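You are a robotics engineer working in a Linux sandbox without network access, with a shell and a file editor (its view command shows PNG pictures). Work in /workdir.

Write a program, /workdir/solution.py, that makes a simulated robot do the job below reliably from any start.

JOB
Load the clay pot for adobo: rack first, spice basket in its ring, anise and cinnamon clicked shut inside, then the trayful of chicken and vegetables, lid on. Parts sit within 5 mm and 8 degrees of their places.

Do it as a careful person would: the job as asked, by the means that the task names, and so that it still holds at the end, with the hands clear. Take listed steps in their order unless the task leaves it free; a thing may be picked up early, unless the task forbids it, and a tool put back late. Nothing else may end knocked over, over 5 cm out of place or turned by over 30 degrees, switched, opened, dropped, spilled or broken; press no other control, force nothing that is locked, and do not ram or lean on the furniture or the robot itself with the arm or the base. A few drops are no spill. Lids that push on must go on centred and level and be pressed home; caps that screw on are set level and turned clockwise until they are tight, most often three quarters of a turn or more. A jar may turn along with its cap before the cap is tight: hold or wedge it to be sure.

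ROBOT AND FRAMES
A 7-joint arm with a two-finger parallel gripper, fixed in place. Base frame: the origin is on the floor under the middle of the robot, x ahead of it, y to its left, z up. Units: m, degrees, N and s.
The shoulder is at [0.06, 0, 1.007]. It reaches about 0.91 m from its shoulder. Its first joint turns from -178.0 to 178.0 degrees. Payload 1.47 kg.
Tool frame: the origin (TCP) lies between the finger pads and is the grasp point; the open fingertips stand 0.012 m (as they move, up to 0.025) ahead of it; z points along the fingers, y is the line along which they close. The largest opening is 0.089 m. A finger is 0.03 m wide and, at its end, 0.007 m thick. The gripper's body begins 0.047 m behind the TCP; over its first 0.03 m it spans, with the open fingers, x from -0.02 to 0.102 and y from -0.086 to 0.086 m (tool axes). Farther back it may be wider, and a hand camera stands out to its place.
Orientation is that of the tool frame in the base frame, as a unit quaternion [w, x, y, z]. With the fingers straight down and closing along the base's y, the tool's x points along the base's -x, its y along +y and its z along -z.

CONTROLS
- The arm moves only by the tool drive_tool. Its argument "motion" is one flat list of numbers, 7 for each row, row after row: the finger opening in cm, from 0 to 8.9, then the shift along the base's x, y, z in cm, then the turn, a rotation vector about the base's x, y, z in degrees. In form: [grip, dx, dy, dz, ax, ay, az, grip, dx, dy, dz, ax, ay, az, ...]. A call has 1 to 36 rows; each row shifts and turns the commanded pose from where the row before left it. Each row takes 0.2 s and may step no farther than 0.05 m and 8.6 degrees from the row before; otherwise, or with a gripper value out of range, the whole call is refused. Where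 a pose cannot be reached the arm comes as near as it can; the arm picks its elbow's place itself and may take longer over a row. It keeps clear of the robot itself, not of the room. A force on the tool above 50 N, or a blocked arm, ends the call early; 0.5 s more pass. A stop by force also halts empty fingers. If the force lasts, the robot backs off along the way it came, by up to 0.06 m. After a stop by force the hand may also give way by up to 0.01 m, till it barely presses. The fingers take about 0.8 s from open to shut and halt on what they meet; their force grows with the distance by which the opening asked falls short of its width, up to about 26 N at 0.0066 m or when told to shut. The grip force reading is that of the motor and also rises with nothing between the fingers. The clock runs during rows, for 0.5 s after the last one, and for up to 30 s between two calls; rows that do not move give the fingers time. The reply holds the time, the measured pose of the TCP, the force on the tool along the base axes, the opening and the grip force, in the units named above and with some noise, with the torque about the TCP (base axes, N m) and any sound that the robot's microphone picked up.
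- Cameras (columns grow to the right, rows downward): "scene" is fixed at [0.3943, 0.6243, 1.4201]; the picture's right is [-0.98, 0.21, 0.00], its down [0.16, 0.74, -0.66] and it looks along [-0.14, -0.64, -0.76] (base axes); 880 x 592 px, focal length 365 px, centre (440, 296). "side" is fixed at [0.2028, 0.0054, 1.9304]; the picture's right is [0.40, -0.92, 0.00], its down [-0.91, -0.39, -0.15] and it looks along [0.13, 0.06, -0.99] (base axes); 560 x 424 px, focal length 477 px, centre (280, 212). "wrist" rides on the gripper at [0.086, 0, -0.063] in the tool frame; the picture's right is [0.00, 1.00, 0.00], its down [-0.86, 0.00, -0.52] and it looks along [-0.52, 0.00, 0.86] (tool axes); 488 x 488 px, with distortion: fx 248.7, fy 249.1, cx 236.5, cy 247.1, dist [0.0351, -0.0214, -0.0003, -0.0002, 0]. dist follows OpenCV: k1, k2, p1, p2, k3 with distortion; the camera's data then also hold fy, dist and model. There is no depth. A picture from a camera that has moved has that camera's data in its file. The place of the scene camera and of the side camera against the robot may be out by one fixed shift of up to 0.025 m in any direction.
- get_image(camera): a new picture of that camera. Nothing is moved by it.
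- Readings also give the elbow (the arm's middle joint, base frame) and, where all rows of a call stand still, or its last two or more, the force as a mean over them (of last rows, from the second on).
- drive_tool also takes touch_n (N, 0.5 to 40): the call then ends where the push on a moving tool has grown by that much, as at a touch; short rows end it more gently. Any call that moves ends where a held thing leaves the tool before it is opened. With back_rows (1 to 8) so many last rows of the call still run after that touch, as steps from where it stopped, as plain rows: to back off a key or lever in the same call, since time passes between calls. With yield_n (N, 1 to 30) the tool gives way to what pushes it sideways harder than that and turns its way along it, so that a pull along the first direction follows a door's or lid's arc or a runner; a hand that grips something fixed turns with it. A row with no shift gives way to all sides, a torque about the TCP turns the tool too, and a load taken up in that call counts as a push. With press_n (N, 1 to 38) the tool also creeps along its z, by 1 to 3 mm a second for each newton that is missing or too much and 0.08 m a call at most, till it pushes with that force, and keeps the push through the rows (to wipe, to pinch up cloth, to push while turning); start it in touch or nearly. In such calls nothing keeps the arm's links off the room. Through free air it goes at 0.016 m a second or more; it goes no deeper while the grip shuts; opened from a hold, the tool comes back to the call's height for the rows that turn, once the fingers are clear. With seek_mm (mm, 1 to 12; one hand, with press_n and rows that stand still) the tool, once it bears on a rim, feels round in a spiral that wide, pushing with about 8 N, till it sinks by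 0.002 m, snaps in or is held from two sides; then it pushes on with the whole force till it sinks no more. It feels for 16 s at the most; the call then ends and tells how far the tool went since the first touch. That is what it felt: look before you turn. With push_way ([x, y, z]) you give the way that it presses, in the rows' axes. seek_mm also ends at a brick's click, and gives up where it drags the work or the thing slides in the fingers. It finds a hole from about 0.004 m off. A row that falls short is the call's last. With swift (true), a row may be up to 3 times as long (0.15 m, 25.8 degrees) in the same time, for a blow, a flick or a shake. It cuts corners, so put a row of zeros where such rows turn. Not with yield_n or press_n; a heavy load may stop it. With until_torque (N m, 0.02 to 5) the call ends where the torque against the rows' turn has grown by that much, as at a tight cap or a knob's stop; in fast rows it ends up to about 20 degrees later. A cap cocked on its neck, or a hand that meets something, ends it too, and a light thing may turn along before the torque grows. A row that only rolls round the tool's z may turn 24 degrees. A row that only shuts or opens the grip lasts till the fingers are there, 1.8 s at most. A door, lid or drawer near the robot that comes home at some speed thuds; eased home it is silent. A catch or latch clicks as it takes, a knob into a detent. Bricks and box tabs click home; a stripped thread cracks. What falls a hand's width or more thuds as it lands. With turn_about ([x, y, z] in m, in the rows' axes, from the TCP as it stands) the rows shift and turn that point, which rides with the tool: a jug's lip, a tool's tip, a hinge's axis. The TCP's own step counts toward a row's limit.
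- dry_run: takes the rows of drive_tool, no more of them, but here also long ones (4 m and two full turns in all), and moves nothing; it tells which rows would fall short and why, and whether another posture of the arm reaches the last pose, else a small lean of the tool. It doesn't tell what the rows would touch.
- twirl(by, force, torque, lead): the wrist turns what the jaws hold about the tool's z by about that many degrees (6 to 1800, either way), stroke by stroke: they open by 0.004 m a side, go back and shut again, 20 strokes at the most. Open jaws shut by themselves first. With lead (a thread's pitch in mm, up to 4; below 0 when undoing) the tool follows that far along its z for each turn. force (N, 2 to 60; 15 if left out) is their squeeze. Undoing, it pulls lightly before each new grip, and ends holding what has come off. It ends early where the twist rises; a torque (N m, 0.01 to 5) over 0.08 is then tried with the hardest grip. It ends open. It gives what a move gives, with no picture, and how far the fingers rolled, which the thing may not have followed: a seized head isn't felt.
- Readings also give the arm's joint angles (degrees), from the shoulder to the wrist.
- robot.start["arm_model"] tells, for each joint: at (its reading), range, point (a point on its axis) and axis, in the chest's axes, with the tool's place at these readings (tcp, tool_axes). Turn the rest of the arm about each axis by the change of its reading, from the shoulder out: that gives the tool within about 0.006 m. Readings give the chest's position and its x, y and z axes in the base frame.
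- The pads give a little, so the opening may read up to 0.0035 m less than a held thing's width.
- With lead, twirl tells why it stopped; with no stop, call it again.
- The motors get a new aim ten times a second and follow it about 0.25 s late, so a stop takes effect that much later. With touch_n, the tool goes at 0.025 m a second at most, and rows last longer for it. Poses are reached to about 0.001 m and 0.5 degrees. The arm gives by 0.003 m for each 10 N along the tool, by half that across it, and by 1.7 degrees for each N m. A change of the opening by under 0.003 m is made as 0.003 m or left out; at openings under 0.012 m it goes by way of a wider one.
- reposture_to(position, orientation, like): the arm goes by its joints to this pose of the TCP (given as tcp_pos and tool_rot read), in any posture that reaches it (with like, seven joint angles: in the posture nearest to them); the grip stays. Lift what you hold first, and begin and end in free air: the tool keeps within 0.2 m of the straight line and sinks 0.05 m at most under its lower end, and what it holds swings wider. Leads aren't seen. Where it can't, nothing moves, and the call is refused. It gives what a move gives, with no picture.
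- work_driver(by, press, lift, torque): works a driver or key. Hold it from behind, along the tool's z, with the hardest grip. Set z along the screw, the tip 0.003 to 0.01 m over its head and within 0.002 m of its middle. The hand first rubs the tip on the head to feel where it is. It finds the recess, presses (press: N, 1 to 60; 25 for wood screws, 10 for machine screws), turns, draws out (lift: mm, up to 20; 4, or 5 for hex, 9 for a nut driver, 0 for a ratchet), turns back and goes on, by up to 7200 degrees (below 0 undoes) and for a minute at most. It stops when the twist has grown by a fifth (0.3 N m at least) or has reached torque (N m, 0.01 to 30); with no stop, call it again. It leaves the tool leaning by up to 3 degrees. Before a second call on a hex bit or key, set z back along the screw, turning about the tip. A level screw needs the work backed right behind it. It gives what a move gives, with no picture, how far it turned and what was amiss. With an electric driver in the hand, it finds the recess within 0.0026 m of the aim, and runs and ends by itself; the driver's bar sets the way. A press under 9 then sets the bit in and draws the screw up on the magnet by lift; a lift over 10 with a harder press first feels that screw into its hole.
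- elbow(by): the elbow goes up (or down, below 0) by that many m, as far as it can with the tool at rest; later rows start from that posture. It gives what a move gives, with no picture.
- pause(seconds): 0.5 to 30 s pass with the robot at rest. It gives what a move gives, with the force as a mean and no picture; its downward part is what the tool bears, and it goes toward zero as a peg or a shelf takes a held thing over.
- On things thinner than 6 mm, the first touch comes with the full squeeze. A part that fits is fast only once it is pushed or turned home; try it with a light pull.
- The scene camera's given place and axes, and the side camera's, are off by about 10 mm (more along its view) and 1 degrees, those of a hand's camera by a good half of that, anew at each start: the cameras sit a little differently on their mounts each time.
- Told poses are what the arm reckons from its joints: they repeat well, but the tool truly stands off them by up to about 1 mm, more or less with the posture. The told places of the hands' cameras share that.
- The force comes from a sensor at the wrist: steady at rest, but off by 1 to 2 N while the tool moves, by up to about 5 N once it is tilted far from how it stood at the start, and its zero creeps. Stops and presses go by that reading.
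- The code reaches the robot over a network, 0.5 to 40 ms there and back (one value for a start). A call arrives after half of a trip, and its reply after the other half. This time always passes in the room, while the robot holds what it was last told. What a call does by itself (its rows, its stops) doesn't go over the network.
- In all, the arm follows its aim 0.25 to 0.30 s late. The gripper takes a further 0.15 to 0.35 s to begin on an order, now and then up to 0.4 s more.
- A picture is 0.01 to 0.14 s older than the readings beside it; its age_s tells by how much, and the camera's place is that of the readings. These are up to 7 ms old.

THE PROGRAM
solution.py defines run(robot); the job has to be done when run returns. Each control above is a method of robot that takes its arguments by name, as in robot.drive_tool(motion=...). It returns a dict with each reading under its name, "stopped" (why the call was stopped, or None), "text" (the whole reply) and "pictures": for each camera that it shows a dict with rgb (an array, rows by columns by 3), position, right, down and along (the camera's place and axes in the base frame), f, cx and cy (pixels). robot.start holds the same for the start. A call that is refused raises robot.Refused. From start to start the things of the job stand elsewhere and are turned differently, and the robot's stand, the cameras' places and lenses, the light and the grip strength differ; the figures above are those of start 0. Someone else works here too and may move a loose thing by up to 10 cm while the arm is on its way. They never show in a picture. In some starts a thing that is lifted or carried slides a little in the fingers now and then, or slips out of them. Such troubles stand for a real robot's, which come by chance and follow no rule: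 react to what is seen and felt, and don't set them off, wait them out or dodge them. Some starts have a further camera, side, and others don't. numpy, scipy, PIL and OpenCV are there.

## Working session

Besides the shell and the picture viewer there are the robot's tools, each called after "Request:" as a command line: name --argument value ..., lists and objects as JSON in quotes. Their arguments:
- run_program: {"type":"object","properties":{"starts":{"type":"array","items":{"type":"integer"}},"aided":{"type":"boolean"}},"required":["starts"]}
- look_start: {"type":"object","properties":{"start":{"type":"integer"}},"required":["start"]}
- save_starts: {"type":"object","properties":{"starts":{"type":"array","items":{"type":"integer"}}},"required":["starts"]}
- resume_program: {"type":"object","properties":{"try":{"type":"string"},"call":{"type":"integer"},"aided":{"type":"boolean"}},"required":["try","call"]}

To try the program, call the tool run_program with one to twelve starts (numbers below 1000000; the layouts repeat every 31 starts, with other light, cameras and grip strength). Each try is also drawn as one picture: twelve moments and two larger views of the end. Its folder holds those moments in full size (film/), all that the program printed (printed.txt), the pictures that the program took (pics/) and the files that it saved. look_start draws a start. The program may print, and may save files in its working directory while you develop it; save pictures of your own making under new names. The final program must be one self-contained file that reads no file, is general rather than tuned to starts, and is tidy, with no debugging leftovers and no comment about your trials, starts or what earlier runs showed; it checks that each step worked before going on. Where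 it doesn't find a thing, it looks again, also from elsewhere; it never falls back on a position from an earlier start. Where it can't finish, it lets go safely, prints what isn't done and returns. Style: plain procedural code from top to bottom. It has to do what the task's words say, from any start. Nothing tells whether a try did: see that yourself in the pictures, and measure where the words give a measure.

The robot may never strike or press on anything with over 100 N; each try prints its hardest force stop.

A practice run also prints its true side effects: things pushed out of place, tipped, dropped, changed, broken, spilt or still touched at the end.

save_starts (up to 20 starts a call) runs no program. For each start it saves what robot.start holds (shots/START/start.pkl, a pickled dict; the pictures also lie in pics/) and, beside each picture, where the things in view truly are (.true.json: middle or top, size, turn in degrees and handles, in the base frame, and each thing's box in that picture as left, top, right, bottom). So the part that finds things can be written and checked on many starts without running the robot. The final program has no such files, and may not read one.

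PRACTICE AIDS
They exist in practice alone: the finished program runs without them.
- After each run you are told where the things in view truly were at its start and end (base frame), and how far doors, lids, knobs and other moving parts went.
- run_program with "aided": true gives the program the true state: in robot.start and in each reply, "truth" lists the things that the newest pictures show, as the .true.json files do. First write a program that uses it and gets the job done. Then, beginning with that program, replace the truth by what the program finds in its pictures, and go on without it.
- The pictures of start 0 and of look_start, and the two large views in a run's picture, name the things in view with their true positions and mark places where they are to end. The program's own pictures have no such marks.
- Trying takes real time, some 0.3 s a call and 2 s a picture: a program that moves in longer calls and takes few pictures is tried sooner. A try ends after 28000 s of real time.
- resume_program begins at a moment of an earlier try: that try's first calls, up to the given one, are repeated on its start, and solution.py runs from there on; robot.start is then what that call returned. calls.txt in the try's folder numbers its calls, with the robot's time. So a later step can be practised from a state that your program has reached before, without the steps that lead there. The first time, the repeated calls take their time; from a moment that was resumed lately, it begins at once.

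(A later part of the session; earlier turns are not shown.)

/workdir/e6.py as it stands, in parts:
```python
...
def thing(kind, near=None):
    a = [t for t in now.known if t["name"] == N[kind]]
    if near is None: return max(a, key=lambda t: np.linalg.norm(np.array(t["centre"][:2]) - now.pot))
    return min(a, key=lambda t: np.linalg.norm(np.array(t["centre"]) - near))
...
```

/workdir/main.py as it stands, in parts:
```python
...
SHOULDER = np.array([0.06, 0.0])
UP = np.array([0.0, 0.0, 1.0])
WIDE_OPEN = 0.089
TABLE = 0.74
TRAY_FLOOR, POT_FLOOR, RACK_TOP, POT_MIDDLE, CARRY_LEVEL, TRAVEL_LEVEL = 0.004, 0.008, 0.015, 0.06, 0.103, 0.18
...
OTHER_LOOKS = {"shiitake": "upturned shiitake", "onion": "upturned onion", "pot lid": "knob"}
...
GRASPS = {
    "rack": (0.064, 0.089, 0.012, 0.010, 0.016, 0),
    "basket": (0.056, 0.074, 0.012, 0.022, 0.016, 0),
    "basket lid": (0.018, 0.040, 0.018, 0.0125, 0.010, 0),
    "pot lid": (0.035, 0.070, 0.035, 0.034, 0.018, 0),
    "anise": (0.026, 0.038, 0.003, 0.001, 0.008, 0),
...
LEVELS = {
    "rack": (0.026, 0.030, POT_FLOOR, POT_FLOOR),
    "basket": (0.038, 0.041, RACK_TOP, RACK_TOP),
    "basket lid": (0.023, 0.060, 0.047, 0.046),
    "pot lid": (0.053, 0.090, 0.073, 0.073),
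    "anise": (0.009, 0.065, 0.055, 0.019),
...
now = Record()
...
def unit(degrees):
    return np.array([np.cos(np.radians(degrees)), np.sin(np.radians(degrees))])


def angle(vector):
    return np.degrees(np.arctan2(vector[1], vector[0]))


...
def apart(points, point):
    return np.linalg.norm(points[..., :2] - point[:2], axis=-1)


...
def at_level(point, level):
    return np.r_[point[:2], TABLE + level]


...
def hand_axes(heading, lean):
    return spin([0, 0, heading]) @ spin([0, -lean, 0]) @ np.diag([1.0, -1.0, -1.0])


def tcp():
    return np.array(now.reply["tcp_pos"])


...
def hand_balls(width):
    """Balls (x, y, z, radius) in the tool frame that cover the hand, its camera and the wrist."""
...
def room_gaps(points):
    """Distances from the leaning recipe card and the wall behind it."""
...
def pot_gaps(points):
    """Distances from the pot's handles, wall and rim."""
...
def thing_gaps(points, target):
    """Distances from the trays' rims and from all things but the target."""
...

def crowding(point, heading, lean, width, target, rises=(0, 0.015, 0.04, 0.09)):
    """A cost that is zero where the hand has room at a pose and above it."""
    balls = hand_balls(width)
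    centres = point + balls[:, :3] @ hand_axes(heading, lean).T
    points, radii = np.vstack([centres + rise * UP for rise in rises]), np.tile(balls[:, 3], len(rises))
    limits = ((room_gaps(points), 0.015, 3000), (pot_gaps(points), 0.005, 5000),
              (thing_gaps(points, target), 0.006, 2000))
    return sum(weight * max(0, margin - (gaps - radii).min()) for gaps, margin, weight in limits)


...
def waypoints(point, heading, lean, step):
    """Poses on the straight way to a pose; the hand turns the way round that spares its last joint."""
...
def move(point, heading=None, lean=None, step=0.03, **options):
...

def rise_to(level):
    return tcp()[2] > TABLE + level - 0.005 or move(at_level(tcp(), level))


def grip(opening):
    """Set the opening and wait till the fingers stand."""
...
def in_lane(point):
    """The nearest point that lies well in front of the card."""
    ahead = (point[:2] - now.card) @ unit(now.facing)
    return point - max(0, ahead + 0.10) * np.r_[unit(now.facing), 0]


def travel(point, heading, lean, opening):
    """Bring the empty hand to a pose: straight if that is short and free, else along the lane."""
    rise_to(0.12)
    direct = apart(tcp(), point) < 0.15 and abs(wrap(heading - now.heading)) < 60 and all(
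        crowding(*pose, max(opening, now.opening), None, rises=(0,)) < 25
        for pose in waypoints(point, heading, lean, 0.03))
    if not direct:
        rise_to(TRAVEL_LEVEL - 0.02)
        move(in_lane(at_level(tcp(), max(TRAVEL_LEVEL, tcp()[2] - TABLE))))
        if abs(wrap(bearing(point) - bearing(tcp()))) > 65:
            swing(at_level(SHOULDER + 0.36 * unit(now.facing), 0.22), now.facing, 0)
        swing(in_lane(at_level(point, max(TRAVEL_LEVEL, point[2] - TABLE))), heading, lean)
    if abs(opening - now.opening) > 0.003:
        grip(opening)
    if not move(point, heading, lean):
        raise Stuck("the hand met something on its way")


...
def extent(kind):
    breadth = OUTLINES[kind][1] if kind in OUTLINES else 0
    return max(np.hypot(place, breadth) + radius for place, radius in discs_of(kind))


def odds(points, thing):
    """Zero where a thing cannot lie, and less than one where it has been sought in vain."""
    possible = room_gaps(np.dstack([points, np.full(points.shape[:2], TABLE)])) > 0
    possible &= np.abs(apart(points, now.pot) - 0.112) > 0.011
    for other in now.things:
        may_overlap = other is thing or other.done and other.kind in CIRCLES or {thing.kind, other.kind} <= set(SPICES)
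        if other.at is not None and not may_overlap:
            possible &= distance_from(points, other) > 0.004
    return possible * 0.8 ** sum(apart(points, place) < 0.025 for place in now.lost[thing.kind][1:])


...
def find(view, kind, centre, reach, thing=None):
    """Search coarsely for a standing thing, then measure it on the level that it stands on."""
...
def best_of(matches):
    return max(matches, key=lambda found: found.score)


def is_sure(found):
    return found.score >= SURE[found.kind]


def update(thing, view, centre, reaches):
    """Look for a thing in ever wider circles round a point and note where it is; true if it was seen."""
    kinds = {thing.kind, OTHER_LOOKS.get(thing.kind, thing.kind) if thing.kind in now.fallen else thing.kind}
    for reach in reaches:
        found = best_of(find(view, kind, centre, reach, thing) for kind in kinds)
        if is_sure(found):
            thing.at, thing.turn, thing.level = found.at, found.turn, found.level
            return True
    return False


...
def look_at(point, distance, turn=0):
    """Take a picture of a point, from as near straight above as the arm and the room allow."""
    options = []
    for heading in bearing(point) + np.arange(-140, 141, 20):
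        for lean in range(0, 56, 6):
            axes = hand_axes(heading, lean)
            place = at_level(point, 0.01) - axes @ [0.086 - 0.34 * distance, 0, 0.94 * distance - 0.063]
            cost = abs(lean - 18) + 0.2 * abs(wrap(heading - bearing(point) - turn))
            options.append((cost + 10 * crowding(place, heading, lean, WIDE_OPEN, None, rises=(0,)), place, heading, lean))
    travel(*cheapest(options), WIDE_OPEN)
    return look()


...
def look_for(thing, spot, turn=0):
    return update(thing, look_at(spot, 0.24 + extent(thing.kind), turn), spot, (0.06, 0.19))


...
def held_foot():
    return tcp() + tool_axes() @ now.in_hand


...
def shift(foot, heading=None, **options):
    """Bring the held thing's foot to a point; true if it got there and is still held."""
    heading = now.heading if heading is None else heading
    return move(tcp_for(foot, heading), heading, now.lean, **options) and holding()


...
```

```bash
cd /workdir && sed -n 760,1120p main.py; cat mk.sh sm.sh; cat harness.py
```

```text
def take_stock(tray):
    """Note where each thing on a tray lies."""
    view = look_at(tray.at, 0.3)
    again = find(view, tray.kind, tray.at, 0.12)
    if is_sure(again):
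        tray.at, tray.turn = again.at, again.turn
    stock = [thing for kind in TRAY_LOADS[tray.kind] for thing in now.things if thing.kind == kind and not thing.done]
    for thing in stock:
        thing.at = None
    for thing in stock:
        update(thing, view, tray.at, (0.11, 0.16) if thing.kind == "ginger" else (0.16,))


def look_for(thing, spot, turn=0):
    return update(thing, look_at(spot, 0.24 + extent(thing.kind), turn), spot, (0.06, 0.19))


def seek(thing):
    """Look for a lost thing on its tray, which may have been shifted, where it was last, and all over the table."""
    for tray in now.trays:
        if thing.kind in TRAY_LOADS[tray.kind]:
            take_stock(tray)
    last = (now.lost[thing.kind] or [now.pot])[0]
    spots = [last, now.pot] + [now.card + ahead * unit(now.facing) + along * unit(now.facing + 90)
                               for ahead in (-0.16, 0.04) for along in (-0.5, -0.3, 0.3, 0.5)]
    spots.sort(key=lambda spot: apart(spot, last))
    return thing.at is not None or any(look_for(thing, spot, turn) for turn in (0, 70) for spot in spots)


# ---------------------------------------------------------------- picking up

def pad_offset(heading, lean, width, bite):
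    """From the TCP to the middle of the pads' lowest part, at the height of the lower fingertip corner."""
    x, back = np.meshgrid(np.linspace(-0.015, 0.015, 13), np.linspace(0, 0.03, 13))
    pad = np.c_[x.ravel(), np.zeros(x.size), finger_tip(width) - back.ravel()] @ hand_axes(heading, lean).T
    low = pad[:, 2].min()
    return np.r_[pad[pad[:, 2] < low + bite, :2].mean(0), low]


def grasp_point(thing, heading, lean):
    width, _, _, tip, bite, place = GRASPS[thing.kind]
    return at_level(thing.at + place * unit(thing.turn), thing.level + tip) - pad_offset(heading, lean, width, bite)


def plan_grasp(thing, failed):
    """The pose in which to close on a thing; headings that have failed are shunned."""
    if is_long(thing):
        headings = [(thing.turn + way + skew, 0.04 * skew ** 2) for way in (0, 180) for skew in range(-24, 25, 8)]
    else:
        headings = [(bearing(thing.at) + turn, 0) for turn in range(-150, 151, 10)]
    options = []
    for heading, cost in headings:
        cost += 0.02 * abs(wrap(heading - (now.heading if apart(tcp(), thing.at) < 0.1 else bearing(thing.at))))
        cost += sum(max(0, 30 - abs(wrap(2 * (heading - bad)) / 2)) for bad in failed)
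        for lean in range(0, 52, 3):
            point = grasp_point(thing, heading, lean)
            wrist = point - 0.247 * hand_axes(heading, lean)[:, 2]
            if apart(wrist, SHOULDER) < 0.73:
                options.append((cost + lean + crowding(point, heading, lean, GRASPS[thing.kind][1], thing),
                                point, heading, lean))
    return cheapest(options)


def approach(thing, failed, slack):
    """Bring the open fingers round a thing, looking on the way; false if it has moved or they touch down early."""
    width, opening = GRASPS[thing.kind][:2]
    point, heading, lean = plan_grasp(thing, failed)
    planned, turn = thing.at, thing.turn
    travel(point + 0.10 * UP, heading, lean, opening)
    for rise in (0.04, 0):
        if not update(thing, look(), thing.at, (0.015,)):
            now.lost[thing.kind].append(thing.at)
            thing.at = None
            return False
        if apart(thing.at, planned) > slack or is_long(thing) and abs(wrap(2 * (thing.turn - turn))) > 24:
            return False
        point, unloaded = grasp_point(thing, heading, lean), now.reply["force"][2]
        free = move(point + rise * UP, step=0.03 if rise else 0.004, **({} if rise else {"touch_n": 4}))
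        if tcp()[2] > point[2] + rise + 0.003:
            failed.append(heading)
            return False
    push = now.reply["force"][2] - unloaded
    if push > 1 or not free:
        # The fingertips come forward as they close, and would drag what they stand on.
        move(tcp() + (0.0003 * push + finger_tip(width) - finger_tip(opening)) * UP)
    return True


def close_on(thing):
    """Close no harder than the thing needs; true if something of its width is between the pads."""
    width, _, squeeze = GRASPS[thing.kind][:3]
    grip(width - squeeze)
    while now.reply["width"] - now.opening < min(squeeze, 0.006) - 0.0012 and now.opening > max(0, width - 0.012):
        grip(now.opening - 0.003)
    return holding() and abs(now.reply["width"] - width) < (0.004 if thing.kind in CIRCLES else 0.011)


def pick_up(thing, failed, slack):
    if not approach(thing, failed, slack):
        return False
    if not close_on(thing):
        failed.append(now.heading)
        now.lost[thing.kind].append(thing.at)
        grip(GRASPS[thing.kind][1])
        return False
    now.held, now.taken_from = thing, (tcp(), now.heading, now.lean)
    now.in_hand = (at_level(thing.at, thing.level) - tcp()) @ tool_axes() * [1, 0, 1]
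    return True


# ---------------------------------------------------------------- setting down

def held_foot():
    return tcp() + tool_axes() @ now.in_hand


def tcp_for(foot, heading):
    return foot - hand_axes(heading, now.lean) @ now.in_hand


def shift(foot, heading=None, **options):
    """Bring the held thing's foot to a point; true if it got there and is still held."""
    heading = now.heading if heading is None else heading
    return move(tcp_for(foot, heading), heading, now.lean, **options) and holding()


def carry(spot, heading):
    """Lift the held thing clear of the pot's rim and bring it along the lane to a spot."""
    outward = held_foot()[:2] - now.pot
    overhung = max(0, 0.155 + extent(now.held.kind) - np.linalg.norm(outward)) * (np.linalg.norm(outward) > 0.11)
    clear = held_foot()[:2] + overhung * unit(angle(outward))
    return (shift(at_level(clear, CARRY_LEVEL)) and shift(in_lane(held_foot()))
            and shift(in_lane(at_level(spot, CARRY_LEVEL)), heading) and shift(at_level(spot, CARRY_LEVEL)))


def measure_in_hand(view):
    """See where a round part now sits in the fingers; false if it does not show level there."""
    foot, kind = held_foot(), now.held.kind
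    pixel = 0.0005 if extent(kind) < 0.06 else 0.001
    matches = [match(view, kind, foot, 0.02, foot[2] - TABLE - sag, pixel) for sag in np.arange(-0.002, 0.012, 0.001)]
    found = max(matches, key=lambda found: found.score - 10 * abs(TABLE + found.level - foot[2]))
    if found.score < 0.65 * SURE[kind]:
        return False
    now.in_hand = (at_level(found.at, found.level) - tcp()) @ tool_axes()
    return True


def spot_for(thing, view=None):
    """Where a thing belongs: by the pot, or by the rack's ring, which is nudged toward the pot's middle."""
    if thing.kind not in TRAY_LOADS["spice tray"]:
        return now.pot + thing.radius * unit(now.facing + thing.round)
    rack = first("rack")
    if view is not None:
        found = match(view, "rack edge", rack.at, 0.008, POT_FLOOR, 0.001)
        rack.at = found.at if is_sure(found) else rack.at
    return rack.at + (now.pot - rack.at) * min(0.5, 0.0012 / (apart(now.pot, rack.at) + 1e-9))


def choose_spot(piece):
    """Move a piece's place round the pot as far as it takes to lie clear of what is in there."""
    loaded = [other for other in now.things if other.done and other.kind in FOOD]

    def cost(turn):
        way = now.facing + piece.round + turn
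        discs = [(now.pot + piece.radius * unit(way) + place * unit(way + 90), radius)
                 for place, radius in discs_of(piece.kind)]
        return 0.0002 * abs(turn) ** 0.8 + sum(
            max(0, *(radius - distance_from(centre, other) for centre, radius in discs)) for other in loaded)

    piece.round += min(range(-180, 180, 3), key=cost)


def plan_release(thing):
    """The heading and the level of the foot at which the fingers have room to let go."""
    if thing.kind in FOOD:
        choose_spot(thing)
    spot, level = spot_for(thing), LEVELS[thing.kind][2]
    headings = [(heading, 0.02 * abs(wrap(heading - now.heading))) for heading in bearing(spot) + np.arange(-160, 161, 10)]
    if thing.kind == "drumstick":
        along_wall = now.facing + thing.round + 90 + 180 * (abs(wrap(now.taken_from[1] - thing.turn)) > 90)
        headings = [(along_wall + skew, abs(skew)) for skew in range(-36, 37, 6)]
    options = []
    for heading, turning in headings:
        for drop in np.arange(0, 0.04, 0.004) if thing.kind in FOOD else (0,):
            point = tcp_for(at_level(spot, level + drop), heading)
            cost = crowding(point, heading, now.lean, now.reply["width"] + 0.01, thing)
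            options.append((turning + min(cost, 90) + 1000 * drop, point, heading, now.lean))
    point, heading, lean = cheapest(options)
    return heading, (point + hand_axes(heading, lean) @ now.in_hand)[2] - TABLE


def press_down(force, **options):
    send(still(5), press_n=force, push_way=[0, 0, -1], **options)


def seat(thing, spot, level):
    """Lower the held thing by touch; true if it has gone home."""
    if thing.kind not in CIRCLES:
        shift(at_level(spot, level), step=0.003, touch_n=4)
        return holding() and held_foot()[2] - TABLE < level + (0.012 if thing.kind in SPICES else 0.025)
    now.heard = ""
    touched = not shift(at_level(spot, level - 0.006), step=0.002, touch_n=4)
    if not (touched and holding()):
        return False
    if held_foot()[2] - TABLE > level + 0.003 and thing.kind != "rack":
        press_down(10, seek_mm=5)
    if thing.kind == "basket lid":
        force = 8
        while force < 28 and "snap" not in now.heard and holding():
            force += 10
            press_down(force)
        if "snap" in now.heard and shift(held_foot() + 0.0003 * (force + 9) * UP):
            # Held by its lid, the basket takes the rack along to the very middle of the pot.
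            shift(np.r_[now.pot, held_foot()[2]])
            shift(at_level(now.pot, level - 0.006), step=0.002, touch_n=3)
        return "snap" in now.heard
    return holding() and held_foot()[2] - TABLE < level + 0.003


def let_go(clearance):
    """Open by a little and rise clear."""
    now.held.at = held_foot()[:2]
    now.held = None
    grip(max(now.reply["width"], now.opening) + clearance)
    rise_to(0.15)


def put_back():
    """Set the held thing down where it was taken from."""
    point, heading, lean = now.taken_from
    foot = point + hand_axes(heading, lean) @ now.in_hand
    if carry(foot, heading) and shift(foot + 0.02 * UP):
        shift(foot - 0.015 * UP, step=0.003, touch_n=3)
    let_go(0.016)


def put_in(thing):
    """Carry the held thing to its place in the pot and let go; false if it ends anywhere else."""
    heading, level = plan_release(thing)
    going = carry(spot_for(thing), heading)
    for _ in range(3):
        for next_level in (max(LEVELS[thing.kind][1], level + 0.008), None):
            if going:
                view = look()
                if next_level and thing.kind not in ("rack", "pot lid"):
                    check_pot(view)
                spot = spot_for(thing, view)
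                going = thing.kind not in CIRCLES or measure_in_hand(view)
            if going:
                going = shift(np.r_[spot, held_foot()[2]])
            if going and next_level:
                going = shift(at_level(spot, next_level), touch_n=5)
        if going and seat(thing, spot, level):
            let_go(0.016 if thing.kind in CIRCLES else 0.005 if thing.kind == "cinnamon" else 0.008)
            return True
        going = going and holding() and shift(at_level(held_foot(), CARRY_LEVEL))
    if holding():
        put_back()
    else:
        let_go(0.03)
    return False


def is_in_place(thing):
    """Look into the pot, from other sides if need be, and tell whether the thing lies where it belongs."""
    kind = "knob" if thing.kind == "pot lid" else thing.kind
    for turn in (None, 0, 80):
        if turn is None:
            move(at_level(thing.at - 0.05 * unit(now.heading), 0.17))
            view = look()
        else:
            view = look_at(now.pot, 0.3, turn)
        if thing.kind != "pot lid":
            check_pot(view)
        spot = spot_for(thing, view)
        found = find(view, kind, spot, 0.03 if kind in FOOD else 0.012)
        if found.score > (SURE[kind] if kind in CIRCLES else FAINT):
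            thing.at, thing.turn, thing.level = found.at, found.turn, found.level
            if kind not in CIRCLES or apart(found.at, spot) < 0.005:
                return True
    return False


def is_inside(thing, point, food_reach):
    """Whether a point is within the basket, for a spice, or within reach of the pot's middle, for food."""
    if thing.kind in SPICES:
        return apart(point, first("basket").at) < 0.02
    return thing.kind in FOOD and apart(point, now.pot) < food_reach


def load(thing):
    """Do one step of the card, and do it again if the thing does not end in its place."""
    failed = []
    for attempt in range(20):
        if thing.at is None and not seek(thing):
            break
        if is_inside(thing, thing.at, 0.101):
            return
        if pick_up(thing, failed, 0.008 + 0.002 * attempt):
            if put_in(thing) and is_in_place(thing):
                return
            failed, fell_at, thing.at = [], thing.at, None
            now.fallen.add(thing.kind)
            now.lost[thing.kind] = [fell_at]
            check_pot(look_at(now.pot, 0.33))
            any(look_for(thing, fell_at, turn) for turn in (0, 70))
    if thing.kind not in now.fallen or not is_inside(thing, now.lost[thing.kind][0], 0.15):
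        raise Stuck(f"the {thing.kind} " + ("was not found" if thing.at is None else "could not be put in"))
    print(f"The {thing.kind} left the hand over its place and shows nowhere else, so it is taken to be in.")
    thing.at, thing.level = now.lost[thing.kind][0], LEVELS[thing.kind][3]


# ---------------------------------------------------------------- the job

def run(robot):
    now.robot, now.reply, now.opening, now.heard = robot, robot.start, WIDE_OPEN, ""
    now.mount, now.held, now.trays = np.zeros(6), None, []
    # For each kind: where it was last known to be, and then the places where it was sought in vain.
    now.lost, now.fallen = defaultdict(list), set()
    now.things = [Record(kind=kind, radius=radius, round=degrees, at=None, turn=0, level=0, done=False)
                  for kind, radius, degrees in STEPS]
    try:
        draw_in()
        survey()
        for thing in now.things:
            load(thing)
            thing.done = True
    except (Stuck, robot.Refused) as trouble:
        if now.held is not None:
            put_back()
        print(f"Stopped: {trouble}. Not done:", ", ".join(thing.kind for thing in now.things if not thing.done))
    rise_to(0.22)
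#!/bin/bash
( cat main.py; echo "_DROP = ${1:-{\}}"; cat harness.py ) > solution.py; python3 -m py_compile solution.py
#!/bin/bash
# summary of a run's notes: only the unusual lines
for d in "$@"; do echo "== $d"; grep -E "^mount|^card|^LOAD|False|SEEK|STOP |MOVED|PUT_BACK|HEARD|^cpu|press" runs/$d/notes.txt | python3 -c "
import sys,re
out=[]
for l in sys.stdin:
    l=l.strip()
    if l.startswith('LOAD'): out.append('|'+l.split('<')[1].split(' [')[0].split(' None')[0]); continue
    if l.startswith('MOVED'):
        z=float(l.split(',')[-1].strip(' ]'))
        if z>0.82: continue
    if l.startswith('card'): l=l[:40]
    out.append(l[:130]+';')
print(' '.join(out))"; cat runs/$d/printed.txt | tail -n 3 | cut -c1-300; done


# ======== development harness (not part of the final program)
import pickle as _pk, time as _tm, traceback as _tb
_F = open("notes.txt", "w"); _LOG = []; _D = [0]; _TR = {}
_N = {"rack": "braising rack", "rack edge": "braising rack", "basket": "spice basket", "anise": "large star anise", "cinnamon": "thick cinnamon quill", "basket lid": "spice basket lid",
      "drumstick": "plump drumstick", "shiitake": "large shiitake cap", "onion": "red onion half", "ginger": "ginger chunk", "garlic": "small garlic head", "pot lid": "clay pot lid", "pot": "clay pot", "knob": "clay pot lid", "upturned onion": "red onion half", "upturned shiitake": "large shiitake cap", "spice tray": "white tray", "food tray": "yellow tray"}
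def _p(*a): print(" " * _D[0] + " ".join(str(x) for x in a), file=_F, flush=True)
def _s(x):
    if isinstance(x, Record):
        if hasattr(x, "rgb"): return "view%d" % x.n
        return "<%s %s%s%s>" % (x.kind, None if x.at is None else np.round(x.at, 4), " %d" % x.turn if x.turn else "", " s%.2f" % x.score if hasattr(x, "score") else "")
    if isinstance(x, np.ndarray): return str(np.round(x, 4)) if x.size < 8 else "arr"
    if isinstance(x, (float, np.floating)): return "%.4g" % x
    if isinstance(x, (tuple, list)): return "(" + ",".join(_s(y) for y in x[:5]) + ")" if len(x) < 7 else "(..)"
    return str(x)
def _err(f):
    T = [t for t in _TR.get("last", []) if t["name"] == _N[f.kind]]
    if not T: return ""
    t = min(T, key=lambda t: apart(np.array(t["centre"]), f.at))
    return "err %s dz %.0f tilt %s" % (np.round(1000 * (f.at - t["centre"][:2]), 1), 1000 * (TABLE + f.level - t["foot_top_z"][0]), t["tilt"])
class _Robot:
    def __init__(s, r): s.r = r; s.start = r.start; s.Refused = r.Refused
    def __getattr__(s, n):
        def call(**k):
            if n == "drive_tool" and _TR.get("drop") and len(k["motion"]) >= 7 * 8:
                _TR["drop"] = False; m = k["motion"]; cut = 7 * max(1, int(_RNG.uniform(0.05, 1.0) * (len(m) // 7 - 2)))
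                x = s.r.drive_tool(motion=m[:cut] + [min(8.9, m[0] + 2.5), 0, 0, 0, 0, 0, 0] * 4 + [m[0], 0, 0, 0, 0, 0, 0] * 5)
                x = dict(x); x["stopped"] = "INJECTED DROP at %s" % x["tcp_pos"]
            else: x = getattr(s.r, n)(**k)
            if n == "get_image": _TR["last"] = x.get("truth", [])
            if x.get("heard"): _p("HEARD", x["heard"])
            if x["stopped"] and "changed by as much" not in x["stopped"]: _p("STOP", x["stopped"][:230])
            return x
        return call
def _wrap(name, enter):
    f = globals()[name]
    def g(*a, **k):
        if enter: _p(name.upper(), *[_s(x) for x in a]); _D[0] += 1
        try: r = f(*a, **k)
        finally:
            if enter: _D[0] -= 1
        if name == "look":
            r.n = len(_LOG); e = dict(vars(r)); e["rgb"] = cv2.imencode(".png", r.rgb)[1]; e["truth"] = _TR.get("last"); e["tag"] = " ".join(x.name for x in _tb.extract_stack()[:-1] if x.name not in ("g", "run", "_run", "load", "<module>") and "solution" in x.filename)
            e["things"] = [dict(vars(t)) for t in now.things]; e["held"] = now.held and now.held.kind; e["in_hand"] = getattr(now, "in_hand", None); _LOG.append(e)
            old = _TR.setdefault("old", {})
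            for t in e["truth"] or []:
                if t["centre"][2] < 1.3 and t["name"] not in ("plump drumstick", "large shiitake cap"):
                    o = old.get(t["name"])
                    if o and np.linalg.norm(np.subtract(o, t["centre"])) > 0.008 and t["name"] != _TR.get("busy"): _p("MOVED", t["name"], o, t["centre"])
                    old[t["name"]] = t["centre"]
            if now.held:
                _TR["busy"] = _N[now.held.kind]
                T = [t for t in e["truth"] or [] if t["name"] == _N[now.held.kind]]
                if T:
                    t = min(T, key=lambda t: np.linalg.norm(tcp() - t["centre"])); _p("view%d" % r.n, "HELD off", np.round(1000 * (np.r_[t["centre"][:2], t["foot_top_z"][0]] - held_foot()) @ hand_axes(now.heading, 0) * [1, 1, -1]), "tilt", t["tilt"])
        elif name == "move": x = now.reply; _p("move", *[_s(v) for v in a], k or "", "off", np.round(1000 * (tcp() - a[0]), 1), "F", x["force"], "w", x["width"], np.round(x["joint angles"]).astype(int), x["t"], "" if r else "STOPPED")
        elif name == "find": _p("find", _s(a[0]), _s(a[3]), _s(r), _err(r))
        elif name == "measure_in_hand": _p("in_hand", r, np.round(1000 * now.in_hand, 1), _err(Record(kind=now.held.kind, at=held_foot()[:2], level=held_foot()[2] - TABLE)))
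        elif name == "spot_for":
            if len(a) > 1: _p("spot", _s(r), _err(Record(kind="rack" if a[0].kind in TRAY_LOADS["spice tray"] else "pot", at=r, level=0)))
        elif name == "press_down": _p("press", a, k, now.reply["text"].split("\n")[0], "foot %.4f" % (held_foot()[2] - TABLE), [l for l in now.reply["text"].split("\n") if "seek" in l or "felt" in l or "press" in l])
        elif name == "seat": _p("=> seat", r, "foot %.4f" % (held_foot()[2] - TABLE))
        elif name == "calibrate": _p("mount", np.round(now.mount * [1e3, 1e3, 1e3, 1, 1, 1], 1), r, _err(Record(kind="pot", at=now.pot, level=0)))
        elif name == "find_card": _p("card", r, _s(now.card), now.facing, now.white, [(t["centre"], t["yaw"]) for t in _TR.get("last", []) if t["name"] == "leaflet"][:1])
        elif r is not None: _p("=>", name, *([] if enter else [_s(x) for x in a]), _s(r))
        return r
    globals()[name] = g
for _n in ("load", "approach", "put_in", "seek", "take_stock", "put_back", "is_in_place", "seat"): _wrap(_n, True)
for _n in ("look", "move", "find", "grip", "close_on", "plan_grasp", "plan_release", "measure_in_hand", "spot_for", "press_down", "calibrate", "find_card"): _wrap(_n, False)
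_RNG = np.random.default_rng(); _carry = carry
def carry(spot, heading):
    k = now.held.kind
    if k in _DROP and not getattr(now.held, "dropped", 0) and _RNG.random() < _DROP[k]:
        now.held.dropped = 1
        if not shift(at_level(held_foot(), CARRY_LEVEL)): return False
        _TR["drop"] = True
    try: return _carry(spot, heading)
    finally: _TR["drop"] = False
_run = run
def run(robot):
    t = _tm.process_time()
    try: _run(_Robot(robot))
    finally:
        _p("cpu %.0f" % (_tm.process_time() - t))
        _pk.dump(dict(views=_LOG, now={k: v for k, v in vars(now).items() if k in ("mount", "white", "card", "facing", "pot", "trays")}, start={k: v for k, v in robot.start.items() if k != "pictures"}), open("log.pkl", "wb"))
```

```bash
cd /workdir && cp main.py main_v4.py && python3 - <<'EOF'
import re
s=open('main.py').read()
def rep(a,b,n=1):
    global s
    assert s.count(a)==n,(a,s.count(a))
    s=s.replace(a,b)

rep('''def crowding(point, heading, lean, width, target, rises=(0, 0.015, 0.04, 0.09)):
    """A cost that is zero where the hand has room at a pose and above it."""
    balls = hand_balls(width)
    centres = point + balls[:, :3] @ hand_axes(heading, lean).T
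    points, radii = np.vstack([centres + rise * UP for rise in rises]), np.tile(balls[:, 3], len(rises))
    limits = ((room_gaps(points), 0.015, 3000), (pot_gaps(points), 0.005, 5000),
              (thing_gaps(points, target), 0.006, 2000))
    return sum(weight * max(0, margin - (gaps - radii).min()) for gaps, margin, weight in limits)
''','''def way_up(point):
    """The way to rise from a point: straight, but slanting outward from beside the pot, whose rim overhangs."""
    beside = point[2] < TABLE + 0.09 and 0.11 < apart(point, now.pot) < 0.19
    return UP + 0.7 * beside * np.r_[unit(angle(point[:2] - now.pot)), 0]


def hand_gaps(point, heading, lean, width, target=None, rises=(0,)):
    """The hand's least distances from the room, the pot and the other things, at a pose and on its way up."""
    balls, way = hand_balls(width), way_up(point)
    centres = point + balls[:, :3] @ hand_axes(heading, lean).T
    points, radii = np.vstack([centres + rise * way for rise in rises]), np.tile(balls[:, 3], len(rises))
    return np.min([room_gaps(points), pot_gaps(points), thing_gaps(points, target)] - radii, axis=1)


def crowding(gaps):
    """A cost that is zero where the hand has room enough."""
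    return np.maximum([0.015, 0.005, 0.006] - gaps, 0) @ [3000, 5000, 2000]
''')
rep('''def rise_to(level):
    return tcp()[2] > TABLE + level - 0.005 or move(at_level(tcp(), level))
''','''def rise_to(level):
    missing = TABLE + level - tcp()[2]
    if missing > 0.005:
        move(tcp() + missing * way_up(tcp()))
''')
rep('''        crowding(*pose, max(opening, now.opening), None, rises=(0,)) < 25
        for pose in waypoints(point, heading, lean, 0.03))
''','''        crowding(hand_gaps(*pose, max(opening, now.opening))) < 25 for pose in waypoints(point, heading, lean, 0.03))
''')
rep('''            options.append((cost + 10 * crowding(place, heading, lean, WIDE_OPEN, None, rises=(0,)), place, heading, lean))
''','''            options.append((cost + 10 * crowding(hand_gaps(place, heading, lean, WIDE_OPEN)), place, heading, lean))
''')
rep('''            if apart(wrist, SHOULDER) < 0.73:
                options.append((cost + lean + crowding(point, heading, lean, GRASPS[thing.kind][1], thing),
                                point, heading, lean))
''','''            gaps = hand_gaps(point, heading, lean, GRASPS[thing.kind][1], thing, (0, 0.015, 0.03, 0.045, 0.065, 0.09))
            if apart(wrist, SHOULDER) < 0.73 and min(gaps[:2]) > 0:
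                options.append((cost + lean + crowding(gaps), point, heading, lean))
''')
rep('''    travel(point + 0.10 * UP, heading, lean, opening)
''','''    way = way_up(point)
    travel(point + 0.10 * way, heading, lean, opening)
''')
rep('''            now.lost[thing.kind].append(thing.at)
            thing.at = None
            return False
        if apart''','''            failed.append(heading)
            now.lost[thing.kind].append(thing.at)
            thing.at = None
            return False
        if apart''')
rep('''        free = move(point + rise * UP, step=0.03 if rise else 0.004, **({} if rise else {"touch_n": 4}))
        if tcp()[2] > point[2] + rise + 0.003:
''','''        free = move(point + rise * way, step=0.004, touch_n=6 if rise else 4)
        if tcp()[2] - point[2] - rise > min(slack - 0.005, 0.6 * LEVELS[thing.kind][0]):
''')
rep('''    outward = held_foot()[:2] - now.pot
    overhung = max(0, 0.155 + extent(now.held.kind) - np.linalg.norm(outward)) * (np.linalg.norm(outward) > 0.11)
    clear = held_foot()[:2] + overhung * unit(angle(outward))
    return (shift(at_level(clear, CARRY_LEVEL)) and shift(in_lane(held_foot()))
''','''    foot = held_foot()
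    return (shift(foot + (TABLE + CARRY_LEVEL - foot[2]) * way_up(foot)) and shift(in_lane(held_foot()))
''')
rep('''            cost = crowding(point, heading, now.lean, now.reply["width"] + 0.01, thing)
            options.append((turning + min(cost, 90) + 1000 * drop, point, heading, now.lean))
''','''            gaps = hand_gaps(point, heading, now.lean, now.reply["width"] + 0.01, thing, (0, 0.015, 0.04, 0.09))
            options.append((turning + min(crowding(gaps), 90) + 1000 * drop, point, heading, now.lean))
''')
rep("0.008 + 0.002 * attempt","0.008 + 0.004 * attempt")
open('main.py','w').write(s)
EOF
grep -n "crowding\|way_up\|rise_to" main.py; cat g1.py | head -40; cat runs/019_start37/notes.txt | head -120 | cut -c1-200
```

```text
317:def way_up(point):
325:    balls, way = hand_balls(width), way_up(point)
331:def crowding(gaps):
384:def rise_to(level):
387:        move(tcp() + missing * way_up(tcp()))
439:    rise_to(0.12)
441:        crowding(hand_gaps(*pose, max(opening, now.opening))) < 25 for pose in waypoints(point, heading, lean, 0.03))
443:        rise_to(TRAVEL_LEVEL - 0.02)
767:            options.append((cost + 10 * crowding(hand_gaps(place, heading, lean, WIDE_OPEN)), place, heading, lean))
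831:                options.append((cost + lean + crowding(gaps), point, heading, lean))
840:    way = way_up(point)
903:    return (shift(foot + (TABLE + CARRY_LEVEL - foot[2]) * way_up(foot)) and shift(in_lane(held_foot()))
958:            options.append((turning + min(crowding(gaps), 90) + 1000 * drop, point, heading, now.lean))
996:    rise_to(0.15)
1103:    rise_to(0.22)
from nl import *
import nl,glob,re
from main import *
out={}
for d in sorted(glob.glob('runs/01[569]_start*')):
    V=nl.load(d[5:]); t=open(d+'/notes.txt').read()
    for m in re.finditer(r'plan_grasp <([a-z ]+) \[.*?\(\[([^\]]*)\],([-\d.]+),([-\d.]+)\)',t):
        k=m[1]; p=np.array(m[2].split(),float); h,l=float(m[3]),float(m[4]); b=hand_balls(GRASPS[k][1]); c=p+b[:,:3]@hand_axes(h,l).T
        R=np.arange(0,0.101,0.0125); P=np.vstack([c+r*UP for r in R]); rad=np.tile(b[:,3],len(R))
        out.setdefault(k,[]).append(((room_gaps(P)-rad).min(),(pot_gaps(P)-rad).min(),apart(p,now.pot),l))
for k,a in out.items(): a=np.array(a); print(k,len(a),'room min %.3f pot min %.3f r min %.3f lean max %d'%(a[:,0].min(),a[:,1].min(),a[:,2].min(),a[:,3].max()))
move [ 0.38   -0.0029  0.96  ] 180 -1.403e-17  off [-0.3  0.  -0.1] F [0.1, 0.1, 0.1] w 0.0888 [-78 -67  56 141  50  91 133] 1.8 
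move [ 0.38   -0.0029  0.96  ] -0.5263 0  off [-0.2 -0.1  0.1] F [0.0, -0.1, 0.0] w 0.0888 [  0 -29   0 146   0  64   0] 6.3 
move [0.3238 0.3768 1.13  ] 55 31  off [-0.  -0.7  0.3] F [0.0, -0.2, 0.0] w 0.0888 [ 53 -27   2 128   1  48  -1] 9.2 
move [0.5043 0.1191 1.13  ] 15 31  off [ 0.2 -0.3  0.8] F [-0.1, -0.2, 0.2] w 0.0888 [ 15 -26   0 127   0  48   0] 13.5 
move [ 0.4769 -0.1944  1.13  ] -25 31  off [0.3 1.  0.1] F [0.1, -0.3, 0.4] w 0.0888 [-24 -26  -1 128   0  48   0] 16.3 
find view0 0.5 <pot [0.4095 0.0354] s0.36> err [-1.5 62.4] dz 0 tilt 0
find view1 0.5 <pot [ 0.4196 -0.0223] s0.71> err [8.6 4.7] dz 0 tilt 0
find view2 0.5 <pot [ 0.4191 -0.0299] s0.71> err [ 8.1 -2.9] dz 0 tilt 0
move [ 0.3792 -0.0266  0.96  ] -4.759 15  off [ 0.4  0.3 -0.3] F [-0.1, -0.1, 0.3] w 0.0888 [ -5 -42   0 158   0  49   0] 20.6 
move [ 4.267e-01 -9.000e-04  9.300e-01] -104.8 10  off [ 0.6 -0.5 -0.5] F [0.0, -0.1, 0.2] w 0.0888 [  3 -15   2 138 -10  60 115] 25.5 
move [ 0.4218 -0.0598  0.93  ] 95.24 10  off [-0.4 -0.4  0.1] F [0.1, 0.1, 0.2] w 0.0888 [ -13  -15   -2  138   10   60 -115] 31.9 
move [ 0.4273 -0.0356  0.93  ] 145.2 0  off [-0.2 -0.3  0.1] F [0.1, -0.2, 0.3] w 0.0888 [  -5  -17   -1  141    0   56 -150] 34.5 
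move [ 0.4191 -0.0299  0.98  ] 35.24 30  off [-0.2  0.3 -0.2] F [0.0, -0.2, 0.1] w 0.0888 [-16 -37   0 155  33  47 -71] 38.0 
mount [-1.4 -2.8 -9.5 -1.   0.5  0.1] True err [-0.5 -0.2] dz 0 tilt 0
card True [ 0.5434 -0.038 ] 0.5 [187.83481 169.64044 147.71675] [([0.647, -0.035, 0.873], -90.0)]
find view0 0.5 <spice tray [0.6217 0.3325] 91 s0.84> 
find view1 0.5 <spice tray [0.6219 0.3308] 90 s0.81> 
find view2 0.5 <spice tray [ 0.1371 -0.5276] s0.48> 
find view0 0.5 <food tray [0.3969 0.3181] 87 s0.51> err [-1.1 -1.9] dz 0 tilt 0
find view1 0.5 <food tray [0.3967 0.3159] 87 s0.59> err [-1.3 -4.1] dz 0 tilt 0
find view2 0.5 <food tray [0.4371 0.1974] 90 s0.07> err [  39.1 -122.6] dz 0 tilt 0
find view0 0.5 <rack [0.6104 0.3486] s0.41> err [-33.6 813.6] dz 4 tilt 0
find view1 0.5 <rack [0.6164 0.3367] s0.42> err [-27.6 801.7] dz 4 tilt 0
find view2 0.5 <rack [ 0.6403 -0.4633] s0.71> err [-3.7  1.7] dz 0 tilt 0
find view0 0.5 <pot lid [0.6295 0.3317] s0.45> err [249.5 780.7] dz 4 tilt 0
find view1 0.5 <pot lid [ 0.414  -0.0218] s0.84> err [ 34.  427.2] dz 73 tilt 0
find view2 0.5 <pot lid [ 0.3771 -0.4478] s0.96> err [-2.9  1.2] dz 0 tilt 0
TAKE_STOCK <spice tray [0.6217 0.3325] 91 s0.84>
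 move [ 0.4189 -0.0296  0.9798]  off [0.  0.1 0. ] F [0.0, -0.3, 0.0] w 0.0888 [-16 -36   1 154  32  47 -70] 48.9 
 move [0.4404 0.3046 0.9632] 30.63 18  off [ 0.2 -0.1 -0.1] F [0.1, -0.3, 0.1] w 0.0888 [ 39  -8   1 132  -4  38  12] 52.4 
 move [0.5765 0.3058 0.9632] 30.63 18  off [ 0.2 -0.6 -0.3] F [-0.1, -0.2, 0.0] w 0.0888 [ 33  13  -3 108   1  41   0] 54.4 
 find view8 0.12 <spice tray [0.6253 0.3333] 90 s0.82> err [-0.7 -0.7] dz 0 tilt 0
 find view8 0.16 <basket lid [0.6239 0.3473] s0.81> err [-2.1 -0.7] dz 0 tilt 0
 find view8 0.16 <basket [0.6245 0.2576] s0.90> err [-1.5 -0.4] dz 0 tilt 0
 find view8 0.16 <cinnamon [0.6586 0.4178] 171 s0.62> err [-2.4 -2.2] dz 0 tilt 90
 find view8 0.16 <anise [0.5848 0.4195] 10 s0.47> err [-2.2 -1.5] dz 0 tilt 0
TAKE_STOCK <food tray [0.3967 0.3159] 87 s0.59>
 move [0.4404 0.304  0.9629]  off [-0.6  0.6  0.4] F [0.0, -0.2, 0.4] w 0.0888 [ 38  -8   2 132  -4  38  12] 59.2 
 move [0.3585 0.28   0.9632] 43.18 18  off [ 0.2 -0.7  0.9] F [0.1, -0.1, 0.1] w 0.0888 [ 42 -24   2 147   1  39  -1] 61.6 
 move [0.3585 0.28   0.9632] 43.18 18  off [-0.3  0.2 -0.2] F [0.2, -0.2, 0.2] w 0.0888 [ 42 -23   1 147   1  39  -1] 62.7 
 find view9 0.12 <food tray [0.3979 0.3174] 87 s0.56> err [-0.1 -2.6] dz 0 tilt 0
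 find view9 0.16 <drumstick [0.3644 0.2206] 351 s0.65> err [-1.6 -1.4] dz 6 tilt 86
 find view9 0.16 <drumstick [0.3733 0.2932] 2 s0.66> err [-1.7 -1.8] dz 6 tilt 86
 find view9 0.16 <onion [0.4595 0.4074] s0.90> err [-3.5 -3.6] dz 0 tilt 0
 find view9 0.16 <shiitake [0.3633 0.4242] s0.67> err [-0.7 -2.8] dz 0 tilt 0
 find view9 0.16 <shiitake [0.3377 0.3607] s0.65> err [-1.3 -2.3] dz 0 tilt 0
 find view9 0.16 <garlic [0.4096 0.3567] s0.78> err [-2.4 -2.3] dz 0 tilt 0
 find view9 0.11 <ginger [0.4701 0.2554] 95 s0.66> err [-2.9 -0.6] dz 0 tilt 90
LOAD <rack [ 0.6403 -0.4633]>
 APPROACH <rack [ 0.6403 -0.4633]> ()
  => plan_grasp <rack [ 0.6403 -0.4633]> () ([ 0.6395 -0.4626  0.7716],-38.6,9)
  move [0.3582 0.2802 0.963 ]  off [0. 0. 0.] F [0.2, -0.3, 0.1] w 0.0888 [ 42 -24   2 147   1  39   0] 71.0 
  move [0.42   0.0031 0.96  ] 0.5 0  off [-0.3  0.2  0.1] F [0.3, 0.0, 0.1] w 0.0888 [  1 -21   0 139   0  62   0] 75.3 
  move [ 0.4471 -0.4643  0.92  ] -38.6 9  off [-0.3 -0.9 -0.2] F [0.2, -0.1, 0.2] w 0.0888 [-51  22   0  99   2  51 -13] 79.8 
  move [ 0.6395 -0.4626  0.8716] -38.6 9  off [-0.6  0.1  0.2] F [0.1, 0.0, 0.4] w 0.0888 [-39  58   1  47   0  66   0] 82.2 
  find view10 0.015 <rack [ 0.643  -0.4654] s0.82> err [-1.  -0.4] dz 0 tilt 0
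  move [ 0.6422 -0.4648  0.8116] {'step': 0.03} off [-0.6 -0.4 -0.3] F [0.1, 0.0, 0.1] w 0.0888 [-39  63   0  49   0  60   0] 83.8 
  find view11 0.015 <rack [ 0.6435 -0.4655] s0.81> err [-0.5 -0.5] dz 0 tilt 0
  move [ 0.6428 -0.4648  0.7716] {'step': 0.004, 'touch_n': 4} off [-0.1 -0.2 -0.2] F [0.2, 0.1, 0.3] w 0.0888 [-39  66   0  49   0  56   0] 86.9 
 => approach True
 => close_on <rack [ 0.6435 -0.4655]> True
 PUT_IN <rack [ 0.6435 -0.4655]>
  => plan_release <rack [ 0.6435 -0.4655]> (-34.44,0.008)
  move [ 0.6427 -0.465   0.8746] -38.6 9  off [-0.1  0.2 -0.5] F [0.2, 0.1, -2.0] w 0.064 [-38  60   0  43   0  68   0] 91.9 
  move [ 0.4464 -0.4666  0.8741] -38.6 9  off [ 0.6 -0.1 -0. ] F [0.3, 0.1, -1.9] w 0.064 [-52  25   1 101   2  45 -14] 94.3 
  move [ 0.4097 -0.0267  0.8746] -34.44 9  off [-0.5 -0.6 -0.6] F [0.2, 0.1, -1.8] w 0.064 [-26 -22  24 156   7  36  27] 98.2 
  move [ 0.4097 -0.0267  0.8746] -34.44 9  off [ 0.3 -0.2 -0.1] F [0.2, 0.1, -1.9] w 0.064 [-26 -22  25 156   7  37  27] 99.4 
  MOVED braising rack [0.644, -0.465, 0.753] [0.411, -0.027, 0.857]
  view12 HELD off [-0. -0.  0.] tilt 0
  spot [ 0.4105 -0.0272] err [-0.5 -0.2] dz 0 tilt 0
  in_hand True [-4.1  0.4 31.3] err [-0.5 -0.7] dz -0 tilt 0
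  move [ 0.41   -0.0264  0.8745] -34.44 9  off [ 0.1 -0.5  0.1] F [0.2, 0.2, -1.9] w 0.064 [-26 -22  25 156   7  37  27] 101.3 
  move [ 0.41   -0.0264  0.8016] -34.44 9 {'touch_n': 5} off [-0.3  1.1  0.2] F [0.2, -0.1, -1.8] w 0.064 [-31  -8  30 160  -2  20  35] 105.2 
  view13 HELD off [ 1. -1. -0.] tilt 0
  spot [ 0.4105 -0.0272] err [-0.5 -0.2] dz 0 tilt 0
  in_hand True [-3.9  0.9 31.4] err [-0.9 -0.6] dz 0 tilt 0
  move [ 0.41   -0.0259  0.8018] -34.44 9  off [ 0.1 -0.5 -0.1] F [0.2, 0.0, -1.9] w 0.064 [-31  -8  30 160  -3  20  35] 107.0 
  SEAT <rack [ 0.6435 -0.4655]> [ 0.4105 -0.0272] 0.008
   move [ 0.41   -0.0259  0.7736] -34.44 9 {'step': 0.002, 'touch_n': 4} off [ 0.1 -0.4  5.6] F [-0.3, 0.0, -1.0] w 0.064 [-35  -2  31 160 -13  15  43] 110.5 STOPPED
  => seat True foot 0.0076
  move [ 0.41   -0.0263  0.89  ]  off [ 0.1  0.6 -0.2] F [0.2, 0.0, 0.2] w 0.0796 [-25 -24  24 154   7  41  27] 114.3 
 => put_in True
 IS_IN_PLACE <rack [ 0.4105 -0.0276]>
  move [3.693e-01 6.000e-04 9.100e-01]  off [ 0.6 -0.6 -0.4] F [0.3, 0.2, 0.2] w 0.0796 [-20 -37  23 159  12  48  27] 115.7 
  find view14 0.12 <pot [ 0.41  -0.027] s0.75> err [-1.  0.] dz 0 tilt 0
  spot [ 0.41  -0.027] err [-1.  0.] dz 0 tilt 0
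  find view14 0.012 <rack [ 0.4102 -0.0267] s0.87> err [-0.8  0.3] dz 0 tilt 0
 => is_in_place True
LOAD <basket [0.6245 0.2576]>
 APPROACH <basket [0.6245 0.2576]> ()
  => plan_grasp <basket [0.6245 0.2576]> () ([0.6245 0.2576 0.7872],44.53,0)
  move [ 0.3699 -0.      0.92  ]  off [-0.7  0.2  0.4] F [0.4, 0.3, 0.4] w 0.0796 [-20 -38  22 158  11  51  27] 117.6 
  move [0.4408 0.256  0.92  ] 44.53 0  off [-0.5 -0.3  0.1] F [0.3, 0.3, 0.2] w 0.0796 [ 30   1   4 124   0  55 -10] 120.6 
  move [0.6245 0.2576 0.8872] 44.53 0  off [-0.4 -0.2  0.4] F [0.2, 0.2, 0.2] w 0.0736 [ 26  33  -2  84   2  62 -21] 124.9 
  find view15 0.015 <basket [0.6257 0.258 ] s0.89> err [-0.3  0. ] dz 0 tilt 0
  move [0.6257 0.258  0.8272] {'step': 0.03} off [ 0.4  0.1 -0.6] F [0.3, 0.3, 0.1] w 0.0736 [ 26  38  -2  87   2  55 -21] 126.6 
  find view16 0.015 <basket [0.6261 0.2582] s0.92> err [0.1 0.2] dz 0 tilt 0
  move [0.6261 0.2582 0.7872] {'step': 0.004, 'touch_n': 4} off [-0.1  0.   0.3] F [0.2, 0.2, 0.0] w 0.0736 [ 26  41  -2  88   2  51 -21] 129.6 
 => approach True
 => close_on <basket [0.6261 0.2582]> True
 PUT_IN <basket [0.6261 0.2582]>
  => plan_release <basket [0.6261 0.2582]> (45.62,0.015)
  move [0.6258 0.2582 0.8869] 44.53 0  off [-0.2  0.1  0. ] F [0.3, 0.2, -0.2] w 0.056 [ 26  34  -2  83   1  63 -20] 134.7 
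  move [0.4407 0.2567 0.8869] 44.53 0  off [0.5 0.1 0.2] F [0.6, 0.1, -0.4] w 0.056 [ 32   4   2 126   0  50 -10] 137.0 
  move [ 0.41   -0.027   0.8869] 45.62 0  off [ 0.  -0.6  0.2] F [0.4, 0.2, -0.3] w 0.0556 [ 17 -18 -21 148  -8  49 -44] 139.9 
  move [ 0.41   -0.027   0.8869] 45.62 0  off [ 0.3  0.8 -0.3] F [0.6, 0.3, -0.2] w 0.0556 [ 17 -18 -21 148  -8  49 -44] 141.1 
  MOVED spice basket [0.626, 0.258, 0.763] [0.411, -0.026, 0.862]
  view17 HELD off [0. 1. 0.] tilt 0
  find view17 0.12 <pot [ 0.4102 -0.0278] s0.75> err [-0.8 -0.8] dz 0 tilt 0
  spot [ 0.4103 -0.0275] err [-0.7 -0.5] dz -8 tilt 0
  in_hand True [ 0.4  0.5 43.9] err [-0.1  0.1] dz -0 tilt 0
  move [ 0.4097 -0.0274  0.8866] 45.62 0  off [-0.1 -0.4 -0. ] F [0.5, 0.2, -0.3] w 0.0556 [ 17 -18 -21 148  -8  49 -44] 143.2 
  move [ 0.4097 -0.0274  0.8249] 45.62 0 {'touch_n': 5} off [ 0.  -0.7 -0.3] F [0.5, 0.1, -0.1] w 0.0556 [ 17  -9 -22 152  -6  36 -46] 146.6 
  view18 HELD off [-0. -0.  0.] tilt 0
  spot [ 0.4107 -0.027 ] err [-0.3 -0. ] dz -8 tilt 0
  in_hand True [ 0.5  0.  43.9] err [0.1 0.3] dz -0 tilt 0
  move [ 0.4103 -0.0274  0.8246] 45.62 0  off [-0.2  0.5  0.1] F [0.6, 0.2, -0.2] w 0.0556 [ 17  -8 -22 152  -6  36 -46] 148.5 
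  SEAT <basket [0.6261 0.2582]> [ 0.4107 -0.027 ] 0.015
   move [ 0.4103 -0.0274  0.7929] 45.62 0 {'step': 0.002, 'touch_n': 4} off [-0.2  0.2  5.9] F [0.5, 0.3, 0.3] w 0.0556 [ 18  -4 -23 153  -3  30 -48] 152.0 STOPPED
  => seat True foot 0.0149
```

```bash
cd /workdir && python3 - <<'EOF'
s=open('main.py').read()
def rep(a,b,n=1):
    global s
    assert s.count(a)==n,(a,s.count(a))
    s=s.replace(a,b)
rep('''    """Zero where a thing cannot lie, and less than one where it has been sought in vain."""
''','''    """Zero where a thing cannot lie, less than one where it was sought in vain, and more where it fell."""
''')
rep('''    return possible * 0.8 ** sum(apart(points, place) < 0.025 for place in now.lost[thing.kind][1:])
''','''    places = now.lost[thing.kind]
    fell = thing.kind in now.fallen and apart(points, places[0]) < 0.06
    return possible * 1.35 ** fell * 0.8 ** sum(apart(points, place) < 0.025 for place in places[1:])
''')
rep('''def update(thing, view, centre, reaches):
    """Look for a thing in ever wider circles round a point and note where it is; true if it was seen."""
    kinds = {thing.kind, OTHER_LOOKS.get(thing.kind, thing.kind) if thing.kind in now.fallen else thing.kind}
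    for reach in reaches:
        found = best_of(find(view, kind, centre, reach, thing) for kind in kinds)
        if is_sure(found):
            thing.at, thing.turn, thing.level = found.at, found.turn, found.level
            return True
    return False
''','''def update(thing, view, centre, reach):
    """Look for a thing within reach of a point and note where it is; true if it was seen."""
    kinds = {thing.kind, OTHER_LOOKS.get(thing.kind, thing.kind) if thing.kind in now.fallen else thing.kind}
    found = best_of(find(view, kind, centre, reach, thing) for kind in kinds)
    if is_sure(found):
        thing.at, thing.turn, thing.level = found.at, found.turn, found.level
    return is_sure(found)
''')
rep('''        update(thing, view, tray.at, (0.11, 0.16) if thing.kind == "ginger" else (0.16,))
''','''        # Ginger has the colour of a wooden top, so it is first sought well within the tray.
        if thing.kind != "ginger" or not update(thing, view, tray.at, 0.11):
            update(thing, view, tray.at, 0.16)
''')
rep('''spot, (0.06, 0.19))''','''spot, 0.19)''')
rep('''thing.at, (0.015,)):''','''thing.at, 0.015):''')
rep('''            any(look_for(thing, fell_at, turn) for turn in (0, 70))
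''','''            if not look_for(thing, fell_at):
                look_for(thing, fell_at, 70)
''')
open('main.py','w').write(s)
EOF
./mk.sh '{"onion":0.2,"anise":0.2,"cinnamon":0.1,"drumstick":0.15,"shiitake":0.1,"garlic":0.2,"ginger":0.2,"basket lid":0.1}'; awk 'length>120{print FILENAME": "FNR}' main.py
```

```text
main.py: 951
```

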